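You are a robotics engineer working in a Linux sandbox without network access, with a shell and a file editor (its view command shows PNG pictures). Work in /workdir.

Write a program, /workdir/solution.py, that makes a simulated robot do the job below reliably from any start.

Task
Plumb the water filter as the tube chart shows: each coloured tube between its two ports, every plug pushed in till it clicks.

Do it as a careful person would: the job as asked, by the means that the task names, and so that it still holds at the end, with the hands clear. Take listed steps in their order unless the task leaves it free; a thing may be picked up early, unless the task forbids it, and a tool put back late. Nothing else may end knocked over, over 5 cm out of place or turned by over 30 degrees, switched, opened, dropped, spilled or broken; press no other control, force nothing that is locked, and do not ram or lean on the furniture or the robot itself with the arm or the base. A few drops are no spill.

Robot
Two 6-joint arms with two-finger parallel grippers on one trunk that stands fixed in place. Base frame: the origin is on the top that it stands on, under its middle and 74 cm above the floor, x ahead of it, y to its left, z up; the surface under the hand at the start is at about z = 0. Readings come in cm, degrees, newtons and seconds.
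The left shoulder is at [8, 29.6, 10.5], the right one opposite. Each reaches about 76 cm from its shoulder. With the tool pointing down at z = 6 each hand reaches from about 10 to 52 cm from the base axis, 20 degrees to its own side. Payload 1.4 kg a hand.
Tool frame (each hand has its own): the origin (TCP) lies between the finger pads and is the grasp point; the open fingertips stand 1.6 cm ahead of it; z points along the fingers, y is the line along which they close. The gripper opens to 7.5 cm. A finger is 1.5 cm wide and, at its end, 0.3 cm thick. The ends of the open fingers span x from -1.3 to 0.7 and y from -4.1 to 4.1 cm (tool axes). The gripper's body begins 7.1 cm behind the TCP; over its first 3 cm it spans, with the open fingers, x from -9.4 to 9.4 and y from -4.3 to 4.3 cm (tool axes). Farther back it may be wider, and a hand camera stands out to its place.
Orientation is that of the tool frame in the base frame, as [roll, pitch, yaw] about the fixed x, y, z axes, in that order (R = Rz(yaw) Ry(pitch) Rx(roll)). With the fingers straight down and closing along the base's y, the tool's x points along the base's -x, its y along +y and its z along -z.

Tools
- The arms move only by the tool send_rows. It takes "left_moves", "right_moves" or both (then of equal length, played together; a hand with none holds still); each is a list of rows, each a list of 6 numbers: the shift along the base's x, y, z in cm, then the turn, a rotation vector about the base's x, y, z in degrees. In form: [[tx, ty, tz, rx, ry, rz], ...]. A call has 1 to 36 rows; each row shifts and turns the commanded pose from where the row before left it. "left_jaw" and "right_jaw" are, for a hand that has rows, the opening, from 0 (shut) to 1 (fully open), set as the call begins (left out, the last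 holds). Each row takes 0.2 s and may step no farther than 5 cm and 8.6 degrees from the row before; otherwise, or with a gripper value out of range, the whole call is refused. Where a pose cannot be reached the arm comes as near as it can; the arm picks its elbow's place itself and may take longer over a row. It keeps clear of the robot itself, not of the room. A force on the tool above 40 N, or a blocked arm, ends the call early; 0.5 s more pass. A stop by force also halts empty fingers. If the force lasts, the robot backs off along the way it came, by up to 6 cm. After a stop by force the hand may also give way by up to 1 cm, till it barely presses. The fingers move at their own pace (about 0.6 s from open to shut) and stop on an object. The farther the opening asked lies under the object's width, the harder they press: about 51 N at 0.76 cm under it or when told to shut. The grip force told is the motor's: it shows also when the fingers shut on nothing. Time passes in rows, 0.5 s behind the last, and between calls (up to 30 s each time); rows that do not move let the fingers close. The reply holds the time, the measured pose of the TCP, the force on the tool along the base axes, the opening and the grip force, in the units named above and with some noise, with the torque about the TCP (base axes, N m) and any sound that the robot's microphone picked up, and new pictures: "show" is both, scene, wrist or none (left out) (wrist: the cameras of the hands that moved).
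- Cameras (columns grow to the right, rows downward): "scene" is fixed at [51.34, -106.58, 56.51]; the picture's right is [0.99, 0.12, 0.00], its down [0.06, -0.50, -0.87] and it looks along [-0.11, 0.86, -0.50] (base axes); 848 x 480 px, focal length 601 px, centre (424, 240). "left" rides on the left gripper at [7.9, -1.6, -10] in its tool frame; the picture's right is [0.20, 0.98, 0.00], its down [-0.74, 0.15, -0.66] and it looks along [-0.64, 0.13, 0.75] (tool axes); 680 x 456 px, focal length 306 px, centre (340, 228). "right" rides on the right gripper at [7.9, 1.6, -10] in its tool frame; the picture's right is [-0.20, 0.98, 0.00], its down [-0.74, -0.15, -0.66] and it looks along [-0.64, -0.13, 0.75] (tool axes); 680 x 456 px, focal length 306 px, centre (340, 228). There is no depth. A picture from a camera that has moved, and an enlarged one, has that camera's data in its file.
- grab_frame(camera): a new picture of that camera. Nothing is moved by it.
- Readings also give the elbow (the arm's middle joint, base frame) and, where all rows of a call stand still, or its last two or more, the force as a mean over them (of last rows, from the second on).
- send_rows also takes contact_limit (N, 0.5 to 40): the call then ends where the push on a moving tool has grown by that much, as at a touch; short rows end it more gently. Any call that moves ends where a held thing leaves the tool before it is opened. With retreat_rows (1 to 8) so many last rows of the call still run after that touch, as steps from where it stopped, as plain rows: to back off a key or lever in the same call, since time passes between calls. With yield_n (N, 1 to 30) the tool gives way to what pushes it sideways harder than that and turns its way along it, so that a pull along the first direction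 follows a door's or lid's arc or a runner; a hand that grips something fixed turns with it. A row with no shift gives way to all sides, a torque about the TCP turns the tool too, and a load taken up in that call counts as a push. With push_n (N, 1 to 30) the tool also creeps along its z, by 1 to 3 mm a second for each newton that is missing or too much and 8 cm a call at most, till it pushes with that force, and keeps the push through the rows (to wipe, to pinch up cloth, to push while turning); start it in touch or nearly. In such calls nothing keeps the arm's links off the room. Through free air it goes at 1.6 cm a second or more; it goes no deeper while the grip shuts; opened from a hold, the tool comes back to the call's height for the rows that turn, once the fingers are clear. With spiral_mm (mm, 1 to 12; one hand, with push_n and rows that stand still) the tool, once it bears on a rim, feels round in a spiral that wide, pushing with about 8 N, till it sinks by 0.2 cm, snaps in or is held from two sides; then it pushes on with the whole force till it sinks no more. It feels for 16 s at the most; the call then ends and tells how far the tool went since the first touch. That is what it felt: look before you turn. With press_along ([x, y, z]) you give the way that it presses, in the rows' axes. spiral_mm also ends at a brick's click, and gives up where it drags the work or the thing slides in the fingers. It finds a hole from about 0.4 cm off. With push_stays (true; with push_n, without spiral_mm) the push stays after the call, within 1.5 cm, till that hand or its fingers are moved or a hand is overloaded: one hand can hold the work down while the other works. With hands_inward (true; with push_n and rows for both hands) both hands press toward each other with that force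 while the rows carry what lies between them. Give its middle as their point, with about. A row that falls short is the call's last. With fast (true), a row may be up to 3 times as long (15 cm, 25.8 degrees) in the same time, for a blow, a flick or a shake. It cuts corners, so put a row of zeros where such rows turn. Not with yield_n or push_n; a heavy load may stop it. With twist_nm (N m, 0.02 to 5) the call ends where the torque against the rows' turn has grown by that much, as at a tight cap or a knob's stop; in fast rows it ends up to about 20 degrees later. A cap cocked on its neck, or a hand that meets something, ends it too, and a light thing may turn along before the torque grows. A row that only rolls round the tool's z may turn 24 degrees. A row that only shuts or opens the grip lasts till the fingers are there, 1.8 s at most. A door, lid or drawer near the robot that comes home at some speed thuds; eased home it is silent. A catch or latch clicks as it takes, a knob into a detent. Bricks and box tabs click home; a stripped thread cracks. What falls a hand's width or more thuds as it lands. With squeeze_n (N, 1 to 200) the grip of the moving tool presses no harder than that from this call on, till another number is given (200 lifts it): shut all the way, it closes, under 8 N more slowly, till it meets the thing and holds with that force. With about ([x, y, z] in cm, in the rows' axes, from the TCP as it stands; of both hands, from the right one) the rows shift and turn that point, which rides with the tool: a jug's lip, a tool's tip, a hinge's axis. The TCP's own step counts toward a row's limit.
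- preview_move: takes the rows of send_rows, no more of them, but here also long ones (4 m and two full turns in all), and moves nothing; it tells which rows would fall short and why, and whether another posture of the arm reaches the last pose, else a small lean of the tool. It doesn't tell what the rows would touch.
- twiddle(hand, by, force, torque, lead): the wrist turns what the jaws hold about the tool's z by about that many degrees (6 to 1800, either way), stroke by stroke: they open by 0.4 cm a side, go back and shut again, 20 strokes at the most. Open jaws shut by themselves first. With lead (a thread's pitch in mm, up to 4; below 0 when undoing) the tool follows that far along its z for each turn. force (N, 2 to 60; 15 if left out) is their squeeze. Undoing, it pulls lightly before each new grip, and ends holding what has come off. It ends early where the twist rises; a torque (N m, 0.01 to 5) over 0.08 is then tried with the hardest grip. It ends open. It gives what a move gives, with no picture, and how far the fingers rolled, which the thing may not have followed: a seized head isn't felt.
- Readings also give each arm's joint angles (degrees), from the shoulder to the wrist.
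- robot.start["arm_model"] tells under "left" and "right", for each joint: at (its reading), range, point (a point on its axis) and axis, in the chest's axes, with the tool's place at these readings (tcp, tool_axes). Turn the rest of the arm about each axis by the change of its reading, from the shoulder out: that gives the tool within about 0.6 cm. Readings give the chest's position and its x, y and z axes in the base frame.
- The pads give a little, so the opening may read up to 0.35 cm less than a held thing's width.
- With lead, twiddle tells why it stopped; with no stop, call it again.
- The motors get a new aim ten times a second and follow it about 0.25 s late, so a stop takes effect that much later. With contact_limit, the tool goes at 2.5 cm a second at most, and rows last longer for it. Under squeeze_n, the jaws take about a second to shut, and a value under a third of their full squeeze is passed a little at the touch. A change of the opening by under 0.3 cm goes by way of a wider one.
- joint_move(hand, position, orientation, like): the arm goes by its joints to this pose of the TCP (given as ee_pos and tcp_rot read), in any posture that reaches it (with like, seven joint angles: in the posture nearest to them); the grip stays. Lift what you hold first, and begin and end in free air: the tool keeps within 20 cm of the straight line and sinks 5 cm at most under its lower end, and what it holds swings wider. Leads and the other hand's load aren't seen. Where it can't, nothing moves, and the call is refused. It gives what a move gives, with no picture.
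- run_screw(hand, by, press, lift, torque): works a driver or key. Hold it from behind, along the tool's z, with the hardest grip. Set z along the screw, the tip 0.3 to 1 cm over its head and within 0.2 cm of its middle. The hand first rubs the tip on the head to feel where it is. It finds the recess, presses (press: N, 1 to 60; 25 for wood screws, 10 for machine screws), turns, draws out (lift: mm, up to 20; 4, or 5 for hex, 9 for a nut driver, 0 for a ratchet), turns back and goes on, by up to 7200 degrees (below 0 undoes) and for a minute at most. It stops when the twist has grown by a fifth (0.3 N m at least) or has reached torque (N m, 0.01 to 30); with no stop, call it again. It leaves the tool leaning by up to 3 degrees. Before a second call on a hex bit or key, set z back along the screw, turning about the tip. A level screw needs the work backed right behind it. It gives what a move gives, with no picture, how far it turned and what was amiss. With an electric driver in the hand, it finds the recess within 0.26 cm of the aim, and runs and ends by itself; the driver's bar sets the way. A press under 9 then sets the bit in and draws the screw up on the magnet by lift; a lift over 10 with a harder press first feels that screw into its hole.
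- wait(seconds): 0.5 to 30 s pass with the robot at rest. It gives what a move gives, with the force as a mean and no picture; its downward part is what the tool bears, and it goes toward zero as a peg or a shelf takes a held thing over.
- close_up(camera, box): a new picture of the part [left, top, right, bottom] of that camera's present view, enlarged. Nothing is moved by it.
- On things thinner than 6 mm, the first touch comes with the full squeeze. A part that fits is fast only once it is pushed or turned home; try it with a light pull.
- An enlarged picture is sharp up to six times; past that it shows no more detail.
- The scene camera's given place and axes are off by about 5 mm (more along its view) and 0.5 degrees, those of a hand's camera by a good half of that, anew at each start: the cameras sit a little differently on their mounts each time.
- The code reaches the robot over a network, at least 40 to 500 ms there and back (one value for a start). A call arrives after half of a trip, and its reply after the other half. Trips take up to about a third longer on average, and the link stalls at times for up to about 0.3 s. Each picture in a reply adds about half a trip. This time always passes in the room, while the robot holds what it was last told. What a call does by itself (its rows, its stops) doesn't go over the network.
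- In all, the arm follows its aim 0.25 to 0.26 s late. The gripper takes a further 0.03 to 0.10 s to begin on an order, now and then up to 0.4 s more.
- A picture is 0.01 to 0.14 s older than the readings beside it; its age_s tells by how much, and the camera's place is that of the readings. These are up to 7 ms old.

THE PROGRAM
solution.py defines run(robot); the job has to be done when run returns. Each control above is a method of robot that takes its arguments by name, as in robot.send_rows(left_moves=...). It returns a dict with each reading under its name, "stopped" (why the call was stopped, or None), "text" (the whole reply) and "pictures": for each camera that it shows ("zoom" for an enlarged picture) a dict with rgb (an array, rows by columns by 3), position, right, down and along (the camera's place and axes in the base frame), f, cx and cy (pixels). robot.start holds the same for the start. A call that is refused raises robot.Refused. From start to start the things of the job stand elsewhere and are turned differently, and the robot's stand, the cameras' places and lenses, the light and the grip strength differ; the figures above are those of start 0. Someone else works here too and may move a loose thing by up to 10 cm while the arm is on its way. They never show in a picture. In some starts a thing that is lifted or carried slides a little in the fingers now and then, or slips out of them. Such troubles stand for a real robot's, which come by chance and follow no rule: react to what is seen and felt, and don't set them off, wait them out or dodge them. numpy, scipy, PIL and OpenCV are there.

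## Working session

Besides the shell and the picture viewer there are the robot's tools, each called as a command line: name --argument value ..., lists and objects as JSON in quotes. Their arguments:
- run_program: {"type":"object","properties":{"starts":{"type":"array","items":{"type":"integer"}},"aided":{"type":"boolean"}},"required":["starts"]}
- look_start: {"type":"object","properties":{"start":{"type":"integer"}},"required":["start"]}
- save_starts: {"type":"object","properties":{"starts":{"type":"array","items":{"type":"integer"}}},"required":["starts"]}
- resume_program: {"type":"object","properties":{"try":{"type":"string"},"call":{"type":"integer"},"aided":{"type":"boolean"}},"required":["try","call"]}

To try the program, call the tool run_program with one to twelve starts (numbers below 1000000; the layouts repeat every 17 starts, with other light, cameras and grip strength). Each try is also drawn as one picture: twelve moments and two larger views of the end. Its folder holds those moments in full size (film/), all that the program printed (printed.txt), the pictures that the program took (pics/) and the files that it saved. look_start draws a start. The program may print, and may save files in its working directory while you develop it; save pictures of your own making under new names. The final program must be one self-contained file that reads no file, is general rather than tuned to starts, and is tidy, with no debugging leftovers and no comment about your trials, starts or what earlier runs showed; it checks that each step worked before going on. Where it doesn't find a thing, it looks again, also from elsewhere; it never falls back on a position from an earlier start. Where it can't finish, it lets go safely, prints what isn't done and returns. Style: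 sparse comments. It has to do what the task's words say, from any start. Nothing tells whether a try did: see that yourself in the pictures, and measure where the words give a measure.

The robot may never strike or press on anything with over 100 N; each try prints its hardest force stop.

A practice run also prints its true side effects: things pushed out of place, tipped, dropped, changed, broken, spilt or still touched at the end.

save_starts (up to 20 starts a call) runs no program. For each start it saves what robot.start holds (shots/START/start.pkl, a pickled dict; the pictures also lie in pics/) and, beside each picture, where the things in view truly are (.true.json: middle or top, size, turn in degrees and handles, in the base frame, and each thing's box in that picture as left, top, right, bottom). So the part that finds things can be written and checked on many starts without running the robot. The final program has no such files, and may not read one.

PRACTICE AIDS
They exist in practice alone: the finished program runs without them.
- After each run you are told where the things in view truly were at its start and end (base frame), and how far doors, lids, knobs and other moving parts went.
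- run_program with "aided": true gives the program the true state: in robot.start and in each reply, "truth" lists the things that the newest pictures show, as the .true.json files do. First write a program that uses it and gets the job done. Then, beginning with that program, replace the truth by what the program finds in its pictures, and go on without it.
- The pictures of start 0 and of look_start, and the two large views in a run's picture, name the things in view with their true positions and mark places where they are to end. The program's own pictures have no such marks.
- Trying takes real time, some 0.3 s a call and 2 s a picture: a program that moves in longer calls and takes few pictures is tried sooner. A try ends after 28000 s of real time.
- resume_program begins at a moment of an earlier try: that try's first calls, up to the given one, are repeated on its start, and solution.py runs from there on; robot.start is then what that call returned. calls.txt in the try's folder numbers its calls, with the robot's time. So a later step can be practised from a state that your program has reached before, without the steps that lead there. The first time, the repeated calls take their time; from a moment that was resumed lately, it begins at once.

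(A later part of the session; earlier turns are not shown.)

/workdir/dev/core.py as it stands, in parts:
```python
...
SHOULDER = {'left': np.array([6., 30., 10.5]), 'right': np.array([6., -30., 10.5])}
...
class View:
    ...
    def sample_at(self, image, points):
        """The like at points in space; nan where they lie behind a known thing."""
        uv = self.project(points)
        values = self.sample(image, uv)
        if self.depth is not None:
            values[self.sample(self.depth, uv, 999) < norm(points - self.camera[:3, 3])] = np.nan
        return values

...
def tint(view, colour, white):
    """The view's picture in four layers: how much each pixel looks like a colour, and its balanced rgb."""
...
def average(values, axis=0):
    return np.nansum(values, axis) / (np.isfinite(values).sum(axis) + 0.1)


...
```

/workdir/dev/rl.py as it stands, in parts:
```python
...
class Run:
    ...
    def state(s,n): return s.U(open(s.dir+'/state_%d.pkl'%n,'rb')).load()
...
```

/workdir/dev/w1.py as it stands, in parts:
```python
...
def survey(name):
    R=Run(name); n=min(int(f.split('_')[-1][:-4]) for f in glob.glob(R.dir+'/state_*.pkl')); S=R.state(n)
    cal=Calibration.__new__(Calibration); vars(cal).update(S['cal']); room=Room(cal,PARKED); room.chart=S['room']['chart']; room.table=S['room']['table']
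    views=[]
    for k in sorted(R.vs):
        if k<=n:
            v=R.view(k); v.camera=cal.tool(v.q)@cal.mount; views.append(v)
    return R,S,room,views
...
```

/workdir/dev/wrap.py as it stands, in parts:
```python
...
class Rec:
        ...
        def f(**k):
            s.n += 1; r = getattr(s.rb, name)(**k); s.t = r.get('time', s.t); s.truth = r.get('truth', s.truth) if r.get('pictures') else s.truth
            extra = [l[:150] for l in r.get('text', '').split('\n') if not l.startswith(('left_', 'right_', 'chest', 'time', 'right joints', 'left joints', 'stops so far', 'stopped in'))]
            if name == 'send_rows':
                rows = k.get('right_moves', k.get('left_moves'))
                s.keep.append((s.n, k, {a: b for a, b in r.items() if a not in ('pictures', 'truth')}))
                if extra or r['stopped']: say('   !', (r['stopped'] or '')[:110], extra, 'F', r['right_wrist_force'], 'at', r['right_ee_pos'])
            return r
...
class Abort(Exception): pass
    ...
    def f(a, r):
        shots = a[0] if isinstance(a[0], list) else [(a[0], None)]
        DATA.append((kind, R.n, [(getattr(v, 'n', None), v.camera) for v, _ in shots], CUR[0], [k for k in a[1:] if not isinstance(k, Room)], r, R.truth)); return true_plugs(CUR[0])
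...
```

View /workdir/pics/a.png

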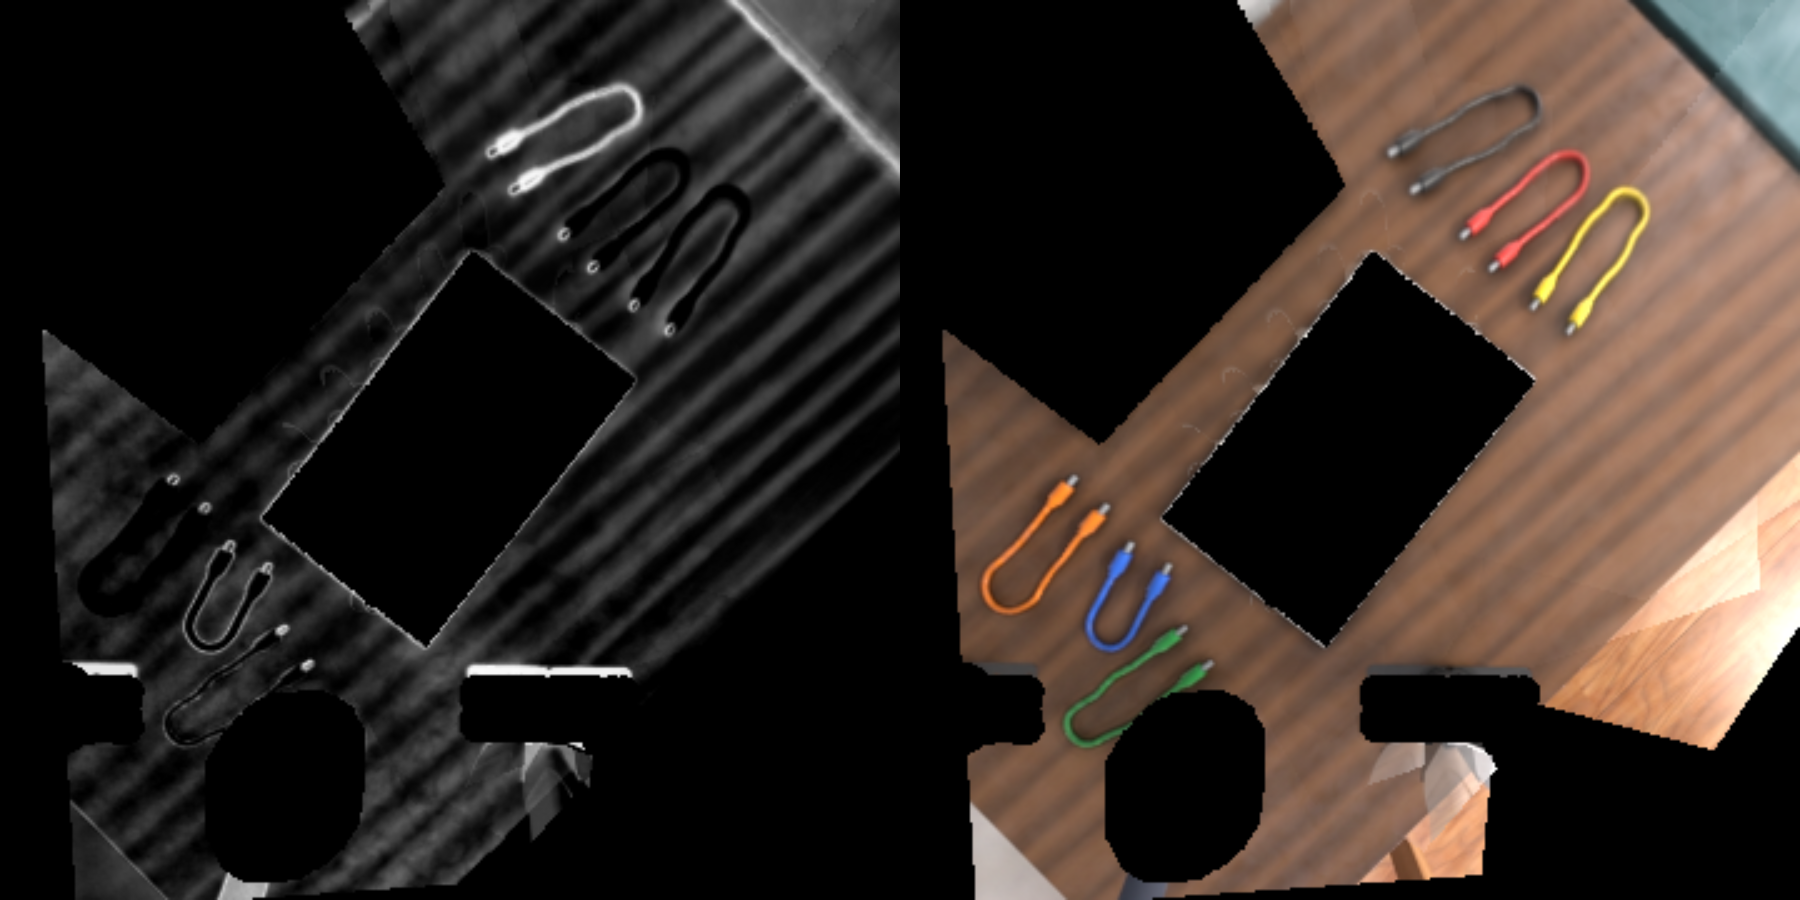

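```bash
cd /workdir/dev; export OMP_NUM_THREADS=1 OPENBLAS_NUM_THREADS=1; cat > w2.py <<'EOF'
from w1 import *
ims=[]
for name in sys.argv[1:]:
    R,S,room,views=survey(name)
    shots=[(v,tint(v,'black',R.white)) for v in views]
    x,y=np.meshgrid(np.arange(20,-10,-.2),np.arange(50,-50,-.2),indexing='ij'); G=np.stack([x,y,0*x+.5],-1)
    rgb=np.array([[v.sample_at(l[...,k],G) for k in (3,2,1)] for v,l in shots]); rgb=average(rgb).transpose(1,2,0)
    im=np.ascontiguousarray((np.clip(rgb,0,1)*255).astype(np.uint8))
    for X in (2,4,10,12): cv2.line(im,(0,int((20-X)*5)),(500,int((20-X)*5)),(255,0,255),1) if 0 else [cv2.circle(im,(int((50-Y)*5),int((20-X)*5)),1,(255,0,255),-1) for Y in (-40,-30,-20,20,30,40)]
    cv2.putText(im,name,(2,12),0,.4,(0,255,255)); ims.append(im)
    print(name,SHOULDER, S['start']['arm_model']['right']['joints'][0] if 'joints' in S['start']['arm_model']['right'] else '')
cv2.imwrite('/workdir/pics/a.png',np.vstack([np.hstack(ims[k:k+3]) for k in range(0,len(ims),3)]))
EOF
python3 w2.py $(cd ../runs; ls -d 037_*) | head -3
```

```text
037_start131 {'left': array([ 6. , 30. , 10.5]), 'right': array([  6. , -30. ,  10.5])} 
037_start132 {'left': array([ 6. , 30. , 10.5]), 'right': array([  6. , -30. ,  10.5])} 
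037_start133 {'left': array([ 6. , 30. , 10.5]), 'right': array([  6. , -30. ,  10.5])} 
```

View /workdir/pics/a.png

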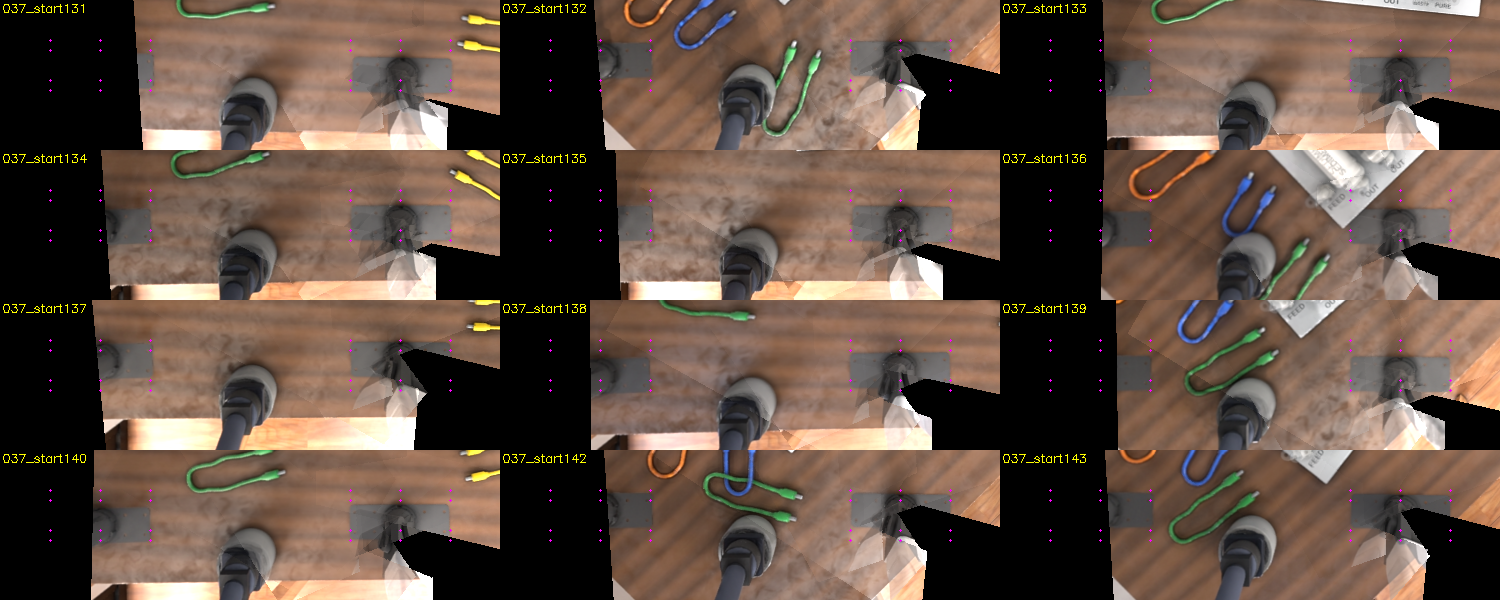

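```bash
cd /workdir; cat parts/p1_geometry.py; sed -n 1,110p parts/p2_calibration.py
```

```text
"""Plumbs the water filter as its tube chart shows.

The right arm calibrates itself on the filter's ports. For each tube it then picks one plug
at a slant (turning the tube on the table first if need be), pushes it into its port, and
takes the other plug, which hangs beside it, to the second port. Units: cm, degrees, newtons.
"""
import copy

import cv2
import numpy as np
from scipy import ndimage
from scipy.optimize import least_squares
from scipy.sparse.csgraph import dijkstra
from scipy.spatial import ConvexHull
from scipy.spatial.transform import Rotation

UP = np.array([0., 0., 1.])

# The arms
SHOULDER = {'left': np.array([6., 30., 10.5]), 'right': np.array([6., -30., 10.5])}
UPPER, FORE, FORE_ANGLE = 26.4, np.hypot(24.5, 6.0), np.degrees(np.arctan2(6.0, 24.5))
WRIST, TOOL_X, TOOL_Z = 7.4, 4.4, 16.63
Q_LOW = np.array([-140., -70, 24, -88, 2, -118])
Q_HIGH = np.array([140., 118, 175, 88, 178, 118])
STIFFNESS = np.array([80., 80, 80, 10, 10, 10])  # N m per radian
JAW = 7.5
PARKED = np.array([-5., -22, 88, 85, 90, 0])

# The filter, in its own frame: origin under its middle, x away from the labels' reader
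PORT_TOP = 6.1
PORTS = {
    'FEED': (-5.02, 17.73), 'SEDIMENT OUT': (-8.5, 11.16), 'CARBON OUT': (-8.5, 4.16),
    'PUMP OUT': (-8.5, -2.84), 'WASTE': (-8.5, -8.93), 'PURE': (-8.5, -12.73),
    'TAP': (-3.5, -17.43), 'DRAIN': (8.5, -17.43), 'MEMBRANE IN': (8.5, -10.83),
    'PUMP IN': (8.5, -2.84), 'CARBON IN': (8.5, 4.16), 'SEDIMENT IN': (8.5, 11.16)}
PORT_NAMES = list(PORTS)
PORT_XYZ = np.array([(*PORTS[name], PORT_TOP) for name in PORT_NAMES])
BOARD_HALF = np.array([12.5, 20.5, 0.5])
CARTRIDGES = np.array([11.16, 4.16, -2.84, -10.83])
CARTRIDGE_HEIGHT, CARTRIDGE_RADIUS, CARTRIDGE_HALF, PORT_RADIUS = 3.3, 2.5, 6.5, 1.05

# A plug is given by the middle of its body and its axis toward the stem
PLUG_RADIUS, PLUG_FRONT, PLUG_TIP, PLUG_REAR = 0.75, 1.15, 2.65, -1.95
TUBE_RADIUS, U_WIDTH = 0.32, 5.2
BESIDE, ON_CREST, LOW = 4.3, 8.5, 7.5  # where the free plug of a half plugged tube rests: aside, and heights

# The chart, in its own frame: origin under the middle of its lower edge
CHART_HALF, CHART_HEIGHT, CHART_LEAN = 21.2, 30.2, 29.0


def unit(v):
    v = np.asarray(v, float)
    return v / np.maximum(np.linalg.norm(v, axis=-1, keepdims=True), 1e-12)


def norm(v):
    return np.linalg.norm(v, axis=-1)


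def heading(degrees):
    a = np.radians(degrees)
    return np.stack([np.cos(a), np.sin(a), np.zeros_like(a)], -1)


def azimuth(v):
    return np.degrees(np.arctan2(v[..., 1], v[..., 0]))


def angle(a, b):
    return np.degrees(np.arccos(np.clip((unit(a) * unit(b)).sum(-1), -1, 1)))


def wrap(degrees):
    return (degrees + 180) % 360 - 180


def turn(v):
    """Rotation matrices for rotation vectors."""
    v = np.asarray(v, float)
    return Rotation.from_rotvec(np.radians(v.reshape(-1, 3))).as_matrix().reshape(v.shape + (3,))


def turn_vector(R):
    return np.degrees(Rotation.from_matrix(R).as_rotvec())


def turn_onto(a, b):
    return turn(unit(np.cross(a, b)) * angle(a, b)[..., None])


def pose(R, p):
    R, p = np.asarray(R, float), np.asarray(p, float)
    T = np.zeros(np.broadcast_shapes(R.shape[:-2], p.shape[:-1]) + (4, 4))
    T[..., :3, :3], T[..., :3, 3], T[..., 3, 3] = R, p, 1
    return T


def nudge(v):
    return pose(turn(v[3:]), v[:3])


def flat_pose(x, y, yaw):
    return pose(turn([0, 0, yaw]), [x, y, 0])


def shifted(T, d):
    return pose(T[..., :3, :3], T[..., :3, 3] + d)


def inverse(T):
    R = np.swapaxes(T[..., :3, :3], -1, -2)
    return pose(R, -(R @ T[..., :3, 3:])[..., 0])


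def apply(T, points):
    """Points (k, 3) or one point, moved by one pose or by each of many."""
    points = np.asarray(points, float)
    moved = points @ np.swapaxes(T[..., :3, :3], -1, -2)
    return moved + (T[..., None, :3, 3] if T.ndim > 2 and points.ndim > 1 else T[..., :3, 3])


def grid(*axes):
    return [g.ravel() for g in np.meshgrid(*axes, indexing='ij')]


def in_parts(function, values, size=250):
    return np.concatenate([function(part) for part in np.array_split(values, 1 + len(values) // size)])


def links(hand, q):
    """Shoulder, elbow, forearm root, wrist and wrist centre, and the tool's pose."""
    q = np.radians(np.asarray(q, float))
    out = heading(np.degrees(q[..., 0]))
    side = np.cross(UP, out)

    def ray(a):
        return np.sin(a)[..., None] * out + np.cos(a)[..., None] * UP

    bend, pitch = q[..., 1] + q[..., 2], q[..., 1] + q[..., 2] + q[..., 3]
    shoulder = SHOULDER[hand] + 2 * out
    elbow = shoulder + UPPER * ray(q[..., 1])
    root = elbow + 6 * ray(bend - np.pi / 2)
    wrist = root + 24.5 * ray(bend)
    centre = wrist + WRIST * ray(pitch)
    s, c = np.sin(q[..., 4:5]), np.cos(q[..., 4:5])
    z = s * ray(pitch) + c * side
    x = np.cos(q[..., 5:6]) * ray(pitch + np.pi / 2) + np.sin(q[..., 5:6]) * (s * side - c * ray(pitch))
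    T = pose(np.stack([x, np.cross(z, x), z], -1), centre + TOOL_X * x + TOOL_Z * z)
    return (shoulder, elbow, root, wrist, centre, ray(pitch - np.pi / 2)), T


def forward(hand, q):
    return links(hand, q)[1]


def joints(hand, T):
    """Joint angles (elbow up, signs as on the right arm) for tool poses; nan where out of reach."""
    x, z = T[..., :3, 0], T[..., :3, 2]
    w = T[..., :3, 3] - TOOL_X * x - TOOL_Z * z - SHOULDER[hand]
    q1 = np.arctan2(w[..., 1], w[..., 0])
    c, s = np.cos(q1), np.sin(q1)
    z_out, z_side = c * z[..., 0] + s * z[..., 1], c * z[..., 1] - s * z[..., 0]
    x_out, x_side = c * x[..., 0] + s * x[..., 1], c * x[..., 1] - s * x[..., 0]
    pitch = np.arctan2(z_out, z[..., 2]) % (2 * np.pi)
    lean = np.arcsin(np.clip(z_side, -1, 1))
    along = np.sin(pitch) * x_out + np.cos(pitch) * x[..., 2]
    roll = np.arctan2(x_side * np.cos(lean) - along * np.sin(lean),
                      np.cos(pitch) * x_out - np.sin(pitch) * x[..., 2])
    r = np.hypot(w[..., 0], w[..., 1]) - 2 - WRIST * np.sin(pitch)
    h = w[..., 2] - WRIST * np.cos(pitch)
    with np.errstate(invalid='ignore'):
        bend = np.arccos((r * r + h * h - UPPER ** 2 - FORE ** 2) / (2 * UPPER * FORE))
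    q2 = np.arctan2(r, h) - np.arctan2(FORE * np.sin(bend), UPPER + FORE * np.cos(bend))
    q3 = bend + np.radians(FORE_ANGLE)
    return np.degrees(np.stack([q1, q2, q3, pitch - q2 - q3, np.pi / 2 - lean, roll], -1))


def sprung(q, point, wrench):
    """The right arm's aims at which its joints' springs bear a force and a torque (N cm) at a point of the tool."""
    here, moved = forward('right', q)[..., None, :, :], forward('right', q[..., None, :] + 0.01 * np.eye(6))
    twist = moved[..., :3, :3] @ np.swapaxes(here[..., :3, :3], -1, -2)
    motion = np.concatenate([apply(moved, point) - apply(here, point), twist[..., [2, 0, 1], [1, 2, 0]]], -1)
    return q - np.degrees(motion @ wrench / np.radians(1) / STIFFNESS)


def joint_room(q):
    return np.nan_to_num(np.minimum(q - Q_LOW, Q_HIGH - q), nan=-99).min(-1)


def tool_axes(axis, closing, theta):
    """The tool's axes when a plug along `axis` lies theta degrees from its z toward its x."""
    y = unit(closing - (closing * axis).sum(-1, keepdims=True) * axis)
    t = np.radians(theta)[..., None]
    z = np.cos(t) * axis - np.sin(t) * np.cross(y, axis)
    return np.stack([np.cross(y, z), np.broadcast_to(y, z.shape), z], -1)


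class View:
    """A picture, with the pose of its camera."""

    def __init__(self, picture, camera, q=None, gap=None):
        self.rgb = picture['rgb']
        self.f, self.centre = picture['f'], np.array([picture['cx'], picture['cy']])
        self.size = np.array(self.rgb.shape[1::-1])
        self.camera, self.q, self.gap = camera, q, gap
        self.hidden = np.zeros(self.rgb.shape[:2], np.uint8)
        self.depth = None  # how far off the known things are that each pixel shows

    def project(self, points, camera=None):
        local = apply(inverse(self.camera if camera is None else camera), points)
        return self.centre + self.f * local[..., :2] / np.maximum(local[..., 2:], 1e-2)

    def ray(self, uv):
        d = (np.asarray(uv, float) - self.centre) / self.f
        return unit(np.concatenate([d, np.ones_like(d[..., :1])], -1) @ self.camera[:3, :3].T)

    def sample(self, image, uv, outside=np.nan):
        """Values of an image of this view at the pixels uv (rows, columns, 2)."""
        uv = np.clip(uv, -1e4, 1e4).astype(np.float32) - 0.5
        return cv2.remap(image, uv[..., 0], uv[..., 1], cv2.INTER_LINEAR, borderValue=(outside,) * 4)

    def sample_at(self, image, points):
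        """The like at points in space; nan where they lie behind a known thing."""
        uv = self.project(points)
        values = self.sample(image, uv)
        if self.depth is not None:
            values[self.sample(self.depth, uv, 999) < norm(points - self.camera[:3, 3])] = np.nan
        return values

    def sees(self, points):
        uv = np.floor(np.clip(self.project(points), -1e4, 1e4)).astype(int)
        inside = ((uv >= 1) & (uv < self.size - 1)).all(-1)
        uv = np.clip(uv, 0, self.size - 1)
        return inside & (self.hidden[uv[..., 1], uv[..., 0]] == 0)

    def hide(self, points, pad=0):
        """Marks the convex hull of these points as out of sight."""
        local = apply(inverse(self.camera), points)
        if (local[:, 2] > 1).sum() > 2:
            hull = cv2.convexHull(np.clip(self.project(points[local[:, 2] > 1]), -2e4, 2e4).astype(np.int32))
            cv2.fillConvexPoly(self.hidden, hull, 1)
            if pad >= 1:
                cv2.polylines(self.hidden, [hull], True, 1, int(2 * pad))

    def on_level(self, uv, height):
        ray, eye = self.ray(uv), self.camera[:3, 3]
        return eye + ray * (height - eye[2]) / ray[..., 2:]

    def pixels(self):
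        """The picture in floats, nan where it is hidden."""
        image = self.rgb.astype(np.float32)
        image[self.hidden > 0] = np.nan
        return image


def disc(inner, outer, step):
    n = int(1 / step) + 1
    r = np.hypot(*np.mgrid[-n:n + 1, -n:n + 1]) * step
    k = np.clip((outer - r) / step + 0.5, 0, 1) * (np.clip((r - inner) / step + 0.5, 0, 1) if inner else 1)
    return (k / k.sum()).astype(np.float32)


def port_likeness(grey, step):
    """How much each place of a top view looks like a dark hole in an even collar; and the contrast."""
    known, grey = np.isfinite(grey).astype(np.float32), np.nan_to_num(grey)

    def stats(kernel):
        mean = cv2.filter2D(grey, -1, kernel)
        return mean, np.sqrt(np.maximum(cv2.filter2D(grey * grey, -1, kernel) - mean ** 2, 0))

    collar, collar_spread = stats(disc(0.42, 0.8, step))
    contrast = collar - cv2.filter2D(grey, -1, disc(0, 0.3, step))
    score = contrast / (collar_spread + 0.5 * stats(disc(0, 0.22, step))[1] + 0.06 * collar + 1)
    return score * (cv2.filter2D(known, -1, disc(0, 0.8, step)) > 0.999), contrast


def port_candidates(view, frame, half):
    step = 0.08
    x, y = np.meshgrid(np.arange(-half[0], half[0], step), np.arange(-half[1], half[1], step), indexing='ij')
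    points = apply(frame, np.stack([x, y, np.full_like(x, PORT_TOP)], -1))
    score = port_likeness(view.sample(view.pixels().mean(2), view.project(points)), step)[0]
    peaks = np.argwhere((score == cv2.dilate(score, np.ones((13, 13)))) & (score > 1.0))
    peaks = peaks[np.argsort(-score[tuple(peaks.T)])[:24]]
    return points[tuple(peaks.T)], score[tuple(peaks.T)]


def locate_ports(view, ports, reach):
    """Indices and pixels of the ports that are seen within `reach` of where they should be."""
    step, grey = 0.025, view.pixels().mean(2)
    m = int(reach / step)
    n = m + 42
    x, y = np.mgrid[-n:n + 1, -n:n + 1] * step
    found, pixels = [], []
    for i in np.flatnonzero(view.sees(ports)):
        if angle(view.camera[:3, 3] - ports[i], UP) > 62:
            continue
        patch = view.sample(grey, view.project(ports[i] + np.stack([x, y, 0 * x], -1)))
        score, contrast = (a[n - m:n + m + 1, n - m:n + m + 1] for a in port_likeness(patch, step))
        if score.max() < 1.2:
            continue
        a, b = np.unravel_index((contrast * (score > 0.6 * score.max())).argmax(), score.shape)
        if 0 < a < 2 * m and 0 < b < 2 * m:
            offset = [peak_offset(contrast[a - 1:a + 2, b]) + a - m, peak_offset(contrast[a, b - 1:b + 2]) + b - m, 0]
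            found.append(i)
            pixels.append(view.project(ports[i] + step * np.array(offset)))
    return np.array(found, int), np.array(pixels).reshape(-1, 2)
```

```bash
cd /workdir/dev; export OMP_NUM_THREADS=1 OPENBLAS_NUM_THREADS=1; cat > w3.py <<'EOF'
from rl import *
for name in sys.argv[1:]:
    R=Run(name); n=min(int(f.split('_')[-1][:-4]) for f in glob.glob(R.dir+'/state_*.pkl')); S=R.state(n); s=S['start']
    m=s['arm_model']['right']; 
    print(name,s['chest position'],np.round(s['chest axes'],3).tolist()[0], str(m)[:150], S['cal']['values'][:19])
EOF
python3 w3.py $(cd ../runs; ls -d 037_*)
```

```text
037_start131 [0.01, 0.02, 10.49] [1.0, 0.0, 0.0] {'at': [-61.99, 21.26, 0.0, 80.05, 77.96, 90.59, -61.92], 'range': [[-148.0, 173.0], [-88.0, 118.0], [0.0, 0.0], [2.0, 175.0], [-88.0, 88.0], [2.0, 17 [-0.08 -1.   -0.28  0.   -0.23  0.58  1.63  2.51 -2.69 -0.04  0.03  0.5  -0.05 -0.01 -0.04  0.05  0.13  0.43  0.39]
037_start132 [-0.0, 0.0, 10.51] [1.0, 0.0, 0.0] {'at': [0.41, 26.38, 0.0, 71.81, 83.18, 89.78, 0.36], 'range': [[-148.0, 173.0], [-88.0, 118.0], [0.0, 0.0], [2.0, 175.0], [-88.0, 88.0], [2.0, 178.0] [ 0.01 -0.22 -0.04 -0.   -0.41 -0.29 -5.01 -0.11  1.51 -0.08 -0.01  0.15 -0.13  0.22  0.24  0.03  0.06  0.32  0.35]
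037_start133 [0.01, 0.01, 10.5] [1.0, 0.0, 0.0] {'at': [-62.0, 21.27, 0.0, 80.11, 77.95, 90.53, -61.88], 'range': [[-148.0, 173.0], [-88.0, 118.0], [0.0, 0.0], [2.0, 175.0], [-88.0, 88.0], [2.0, 178 [-0.16 -0.76 -0.16  0.   -0.25  0.37  1.93 -1.61 -1.12  0.14  0.11 -0.02  0.05  0.01 -0.04  0.04  0.11  0.43  0.31]
037_start134 [0.01, 0.0, 10.51] [1.0, 0.0, 0.0] {'at': [-62.01, 21.28, 0.0, 79.98, 77.91, 90.17, -61.85], 'range': [[-148.0, 173.0], [-88.0, 118.0], [0.0, 0.0], [2.0, 175.0], [-88.0, 88.0], [2.0, 17 [ 0.18 -0.35 -0.15 -0.   -0.59  0.19  1.31 -1.73 -1.75 -0.04  0.12  0.29 -0.24  0.03  0.01  0.03  0.1   0.4   0.41]
037_start135 [-0.0, -0.01, 10.51] [1.0, 0.0, 0.0] {'at': [-61.97, 21.31, 0.0, 80.02, 77.96, 90.56, -61.87], 'range': [[-148.0, 173.0], [-88.0, 118.0], [0.0, 0.0], [2.0, 175.0], [-88.0, 88.0], [2.0, 17 [ 0.14 -1.12 -0.13 -0.    0.11  0.38  1.11  1.04 -0.79 -0.19 -0.06 -0.1   0.2  -0.01  0.02  0.04  0.11  0.43  0.25]
037_start136 [-0.02, -0.0, 10.49] [1.0, 0.0, 0.0] {'at': [-62.01, 21.3, 0.0, 80.06, 78.0, 90.47, -61.89], 'range': [[-148.0, 173.0], [-88.0, 118.0], [0.0, 0.0], [2.0, 175.0], [-88.0, 88.0], [2.0, 178. [ 0.07 -0.89 -0.23 -0.   -0.2   0.46  2.07 -1.83  0.84  0.05  0.4   0.41 -0.11 -0.03 -0.01  0.06  0.11  0.42  0.34]
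037_start137 [-0.0, -0.0, 10.51] [1.0, 0.0, 0.0] {'at': [-58.54, 1.58, 0.0, 103.99, 75.14, 90.49, -58.48], 'range': [[-148.0, 173.0], [-88.0, 118.0], [0.0, 0.0], [2.0, 175.0], [-88.0, 88.0], [2.0, 17 [-0.68 -0.95 -0.05  0.    0.27 -0.05 -5.58 -0.87  1.63 -0.13  0.07  0.35  0.   -0.2  -0.11  0.01  0.07  0.32  0.26]
037_start138 [-0.01, -0.01, 10.5] [1.0, 0.0, 0.0] {'at': [-62.0, 21.32, 0.0, 80.04, 77.99, 90.7, -61.87], 'range': [[-148.0, 173.0], [-88.0, 118.0], [0.0, 0.0], [2.0, 175.0], [-88.0, 88.0], [2.0, 178. [-0.15 -0.72 -0.01  0.    0.08  0.03 -0.58 -2.5   1.58 -0.05  0.27 -0.39 -0.24 -0.09 -0.04  0.05  0.08  0.41  0.34]
037_start139 [0.01, 0.01, 10.51] [1.0, 0.0, 0.0] {'at': [-52.82, 2.75, 0.0, 102.54, 74.5, 90.61, -52.85], 'range': [[-148.0, 173.0], [-88.0, 118.0], [0.0, 0.0], [2.0, 175.0], [-88.0, 88.0], [2.0, 178 [ 0.13 -1.66 -0.07 -0.    0.65  0.44  1.6   0.13 -0.21  0.11  0.32 -0.16 -0.11  0.13  0.09  0.05  0.12  0.44  0.44]
037_start140 [-0.0, -0.01, 10.48] [1.0, 0.0, 0.0] {'at': [-61.99, 21.31, 0.0, 80.02, 78.05, 90.51, -61.84], 'range': [[-148.0, 173.0], [-88.0, 118.0], [0.0, 0.0], [2.0, 175.0], [-88.0, 88.0], [2.0, 17 [-0.19 -1.18 -0.13  0.   -0.02  0.36  0.5  -1.88  2.3  -0.07  0.03 -0.26 -0.1   0.06  0.11  0.04  0.11  0.42  0.45]
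037_start142 [-0.01, 0.0, 10.5] [1.0, 0.0, 0.0] {'at': [0.36, 26.25, 0.0, 71.99, 83.04, 89.73, 0.27], 'range': [[-148.0, 173.0], [-88.0, 118.0], [0.0, 0.0], [2.0, 175.0], [-88.0, 88.0], [2.0, 178.0] [-0.06 -0.38 -0.07 -0.   -0.35 -0.36 -4.34  1.64  2.05 -0.16  0.38 -0.24 -0.05 -0.16 -0.06  0.03  0.05  0.44  0.44]
037_start143 [0.01, -0.0, 10.51] [1.0, 0.0, 0.0] {'at': [0.34, 25.86, 0.0, 72.19, 82.94, 89.73, 0.37], 'range': [[-148.0, 173.0], [-88.0, 118.0], [0.0, 0.0], [2.0, 175.0], [-88.0, 88.0], [2.0, 178.0] [ 0.18 -0.4  -0.06 -0.   -0.24 -0.33 -4.02  1.63  1.68 -0.08 -0.    0.05 -0.01 -0.15 -0.08  0.03  0.05  0.44  0.51]
```

```bash
cd /workdir; sed -n 110,282p parts/p2_calibration.py
```

```text
def peak_offset(three):
    a, b, c = three
    return np.clip(0.5 * (a - c) / np.minimum(a - 2 * b + c, -1e-9), -1, 1)


def resect(view, points, pixels, shift, tilt):
    """The camera pose that shows points at pixels, near the view's own; and each point's error."""
    weight = 0.2 / np.repeat([shift, tilt], 3)

    def errors(v):
        return np.r_[(view.project(points, view.camera @ nudge(v)) - pixels).ravel() * 306 / view.f, v * weight]

    fit = least_squares(errors, np.zeros(6), loss='soft_l1', f_scale=0.5)
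    return view.camera @ nudge(fit.x), norm(fit.fun[:-6].reshape(-1, 2))


def find_board(view, near=None):
    """The filter's pose as this view shows it, with the ports seen and their pixels; or None."""
    frame, half = (flat_pose(38, -22, 0), (34, 40)) if near is None else (near, (24, 32))
    points, score = port_candidates(view, frame, half)
    if len(points) < 4:
        return None
    seen, model = points[:, 0] + 1j * points[:, 1], PORT_XYZ[:, 0] + 1j * PORT_XYZ[:, 1]
    a, b, i, j = grid(*map(np.arange, (len(seen), len(seen), 12, 12)))
    a, b, i, j = (k[(a < b) & (i != j) & (b < 12)] for k in (a, b, i, j))
    scale = (seen[a] - seen[b]) / (model[i] - model[j])
    keep = (abs(abs(scale) - 1) < 0.15) & (scale.real > 0) & (abs(model[i] - model[j]) > 6)
    scale, origin = scale[keep], (seen[a] - scale * model[i])[keep]
    miss = abs((origin[:, None] + scale[:, None] * model)[:, :, None] - seen)
    votes = (np.clip(1 - miss / 1.5, 0, 1) * np.minimum(score, 2.5)).max(2).sum(1)
    best, read = None, view.camera
    for k in np.argsort(-votes)[:40:4]:
        board = flat_pose(origin[k].real, origin[k].imag, np.degrees(np.angle(scale[k])))
        ports, matched = apply(board, PORT_XYZ), miss[k].min(1) < 1.3
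        if matched.sum() < 4:
            continue
        view.camera = resect(view, ports[matched], view.project(points[miss[k].argmin(1)[matched]]), 2, 5)[0]
        found, pixels = locate_ports(view, ports, 0.3)
        if len(found) >= 4:
            error = resect(view, ports[found], pixels, 2, 5)[1]
            good = error < 0.6
            if best is None or good.sum() > len(best[1]):
                best = board, found[good], pixels[good]
        view.camera = read
    return best


def match_board(view, board, empty, reach):
    """The filter's pose, near a guess, that fits the empty ports in a view; and how many of them agree."""
    found, pixels = locate_ports(view, apply(board, PORT_XYZ[empty]), reach)
    if not len(found):
        return board, 0
    seen = view.on_level(pixels, PORT_TOP)

    def errors(v):
        return np.r_[(apply(board @ flat_pose(*v), PORT_XYZ[empty[found]]) - seen).ravel(), 0.02 * v[2]]

    fit = least_squares(errors, np.zeros(3), loss='soft_l1', f_scale=0.1)
    return board @ flat_pose(*fit.x), (norm(fit.fun[:-1].reshape(-1, 3)) < 0.25).sum()


class Calibration:
    """Where one arm's tool and camera truly are for a reading, and where the filter is.

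    The unknowns: the tilt and height of the arm's foot, the joints' offsets, the camera's
    mount, the joints' sag under the arm's weight, and the filter's place on the table.
    """
    SPREAD = np.r_[0.8, 0.8, 0.3, [0.8] * 3, [2.5] * 3, [0.35] * 3, [0.3] * 3, 0.06, 0.1, 0.5, 0.5, 30, 30, 30]
    USUAL = np.r_[np.zeros(15), 0.03, 0.08, 0.4, 0.4, 0, 0, 0]
    SHAKE = np.repeat([0.06, 0.15], 3)

    def __init__(self, hand, mount):
        self.hand, self.given_mount = hand, mount
        self.values, self.sightings = self.USUAL.copy(), []

    @property
    def board(self):
        return flat_pose(*self.values[19:])

    @board.setter
    def board(self, T):
        self.values[19:] = T[0, 3], T[1, 3], azimuth(T[:3, 0])

    @property
    def mount(self):
        return self.given_mount @ nudge(self.values[9:15])

    def foot(self, v):
        R = turn([v[0], v[1], 0])
        return pose(R, SHOULDER[self.hand] - R @ SHOULDER[self.hand] + v[2] * UP)

    def bias(self, q, v):
        (shoulder, elbow, _, wrist, centre, outward), T = links(self.hand, q)
        side = np.cross(UP, heading(q[..., 0]))
        hand = centre + 5 * T[..., :3, 2]

        def lever(point, pivot, axis=side):
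            return -0.1 * (np.cross(point - pivot, UP) * axis).sum(-1)

        load = np.stack([1.7 * lever(elbow, shoulder) + lever(wrist, shoulder) + 1.2 * lever(hand, shoulder),
                         lever(wrist, elbow) + 1.2 * lever(hand, elbow),
                         1.2 * lever(hand, wrist), 1.2 * lever(hand, centre, -outward)], -1)
        none = np.zeros_like(load[..., :1])
        return v[3:9] + np.concatenate([none, load * v[15:19], none], -1)

    def tool(self, q, v=None):
        v = self.values if v is None else v
        return self.foot(v) @ forward(self.hand, q + self.bias(q, v))

    def reading(self, T):
        """The joint readings at which the tool truly has the pose T."""
        q = joints(self.hand, inverse(self.foot(self.values)) @ T)
        return q - self.bias(q, self.values)

    def note(self, view, found, pixels):
        ports = apply(self.board, PORT_XYZ[found])
        here = view.project(ports)
        J = np.stack([(view.project(ports, view.camera @ nudge(d)) - here).ravel() for d in np.diag(self.SHAKE)], 1)
        noise = 0.15 * np.sqrt(view.f / 306)
        whiten = np.linalg.inv(np.linalg.cholesky(J @ J.T + noise ** 2 * np.eye(len(J))))
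        self.sightings.append((view.q, PORT_XYZ[found], (pixels - view.centre) / view.f, whiten * view.f))

    def fit(self):
        q = np.array([s[0] for s in self.sightings])

        def errors(v):
            seen_from = inverse(self.tool(q, v) @ self.given_mount @ nudge(v[9:15])) @ flat_pose(*v[19:])
            out = [((v - self.USUAL) / self.SPREAD)[:19]]
            for T, (_, ports, slopes, whiten) in zip(seen_from, self.sightings):
                local = apply(T, ports)
                out.append(whiten @ (local[:, :2] / local[:, 2:] - slopes).ravel())
            return np.concatenate(out)

        self.values = least_squares(errors, self.values, loss='soft_l1', f_scale=3, x_scale=self.SPREAD,
                                    max_nfev=40).x


def calibrate(cal, views):
    """Fits a calibration to the ports in the first views; tells whether enough of them were seen."""
    boards = sorted(((find_board(view), view) for view in views), key=lambda item: -len(item[0][1]) if item[0] else 0)
    if not boards[0][0] or len(boards[0][0][1]) < 6:
        return False
    board, cal.sightings = boards[0][0][0], []
    cal.board = board
    for seen, view in boards:
        if seen and len(seen[1]) >= 5 and norm(seen[0][:3, 3] - board[:3, 3]) < 6:
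            cal.note(view, *seen[1:])
    for reach in (0.8, 0.4, None):
        cal.fit()
        for view in views:
            view.camera = cal.tool(view.q) @ cal.mount
        if reach:
            sightings = [(view, *locate_ports(view, apply(cal.board, PORT_XYZ), reach)) for view in views]
            sightings = [sighting for sighting in sightings if len(sighting[1]) >= 2]
            if len(sightings) < 4:
                return False
            cal.sightings = []
            for sighting in sightings:
                cal.note(*sighting)
    return True


def reading_pose(reply, hand):
    return pose(Rotation.from_euler('xyz', reply[hand + '_tcp_rot'], degrees=True).as_matrix(), reply[hand + '_ee_pos'])


def camera_pose(picture):
    axes = np.stack([picture['right'], picture['down'], picture['along']], 1)
    return pose(Rotation.from_matrix(axes).as_matrix(), picture['position'])
```

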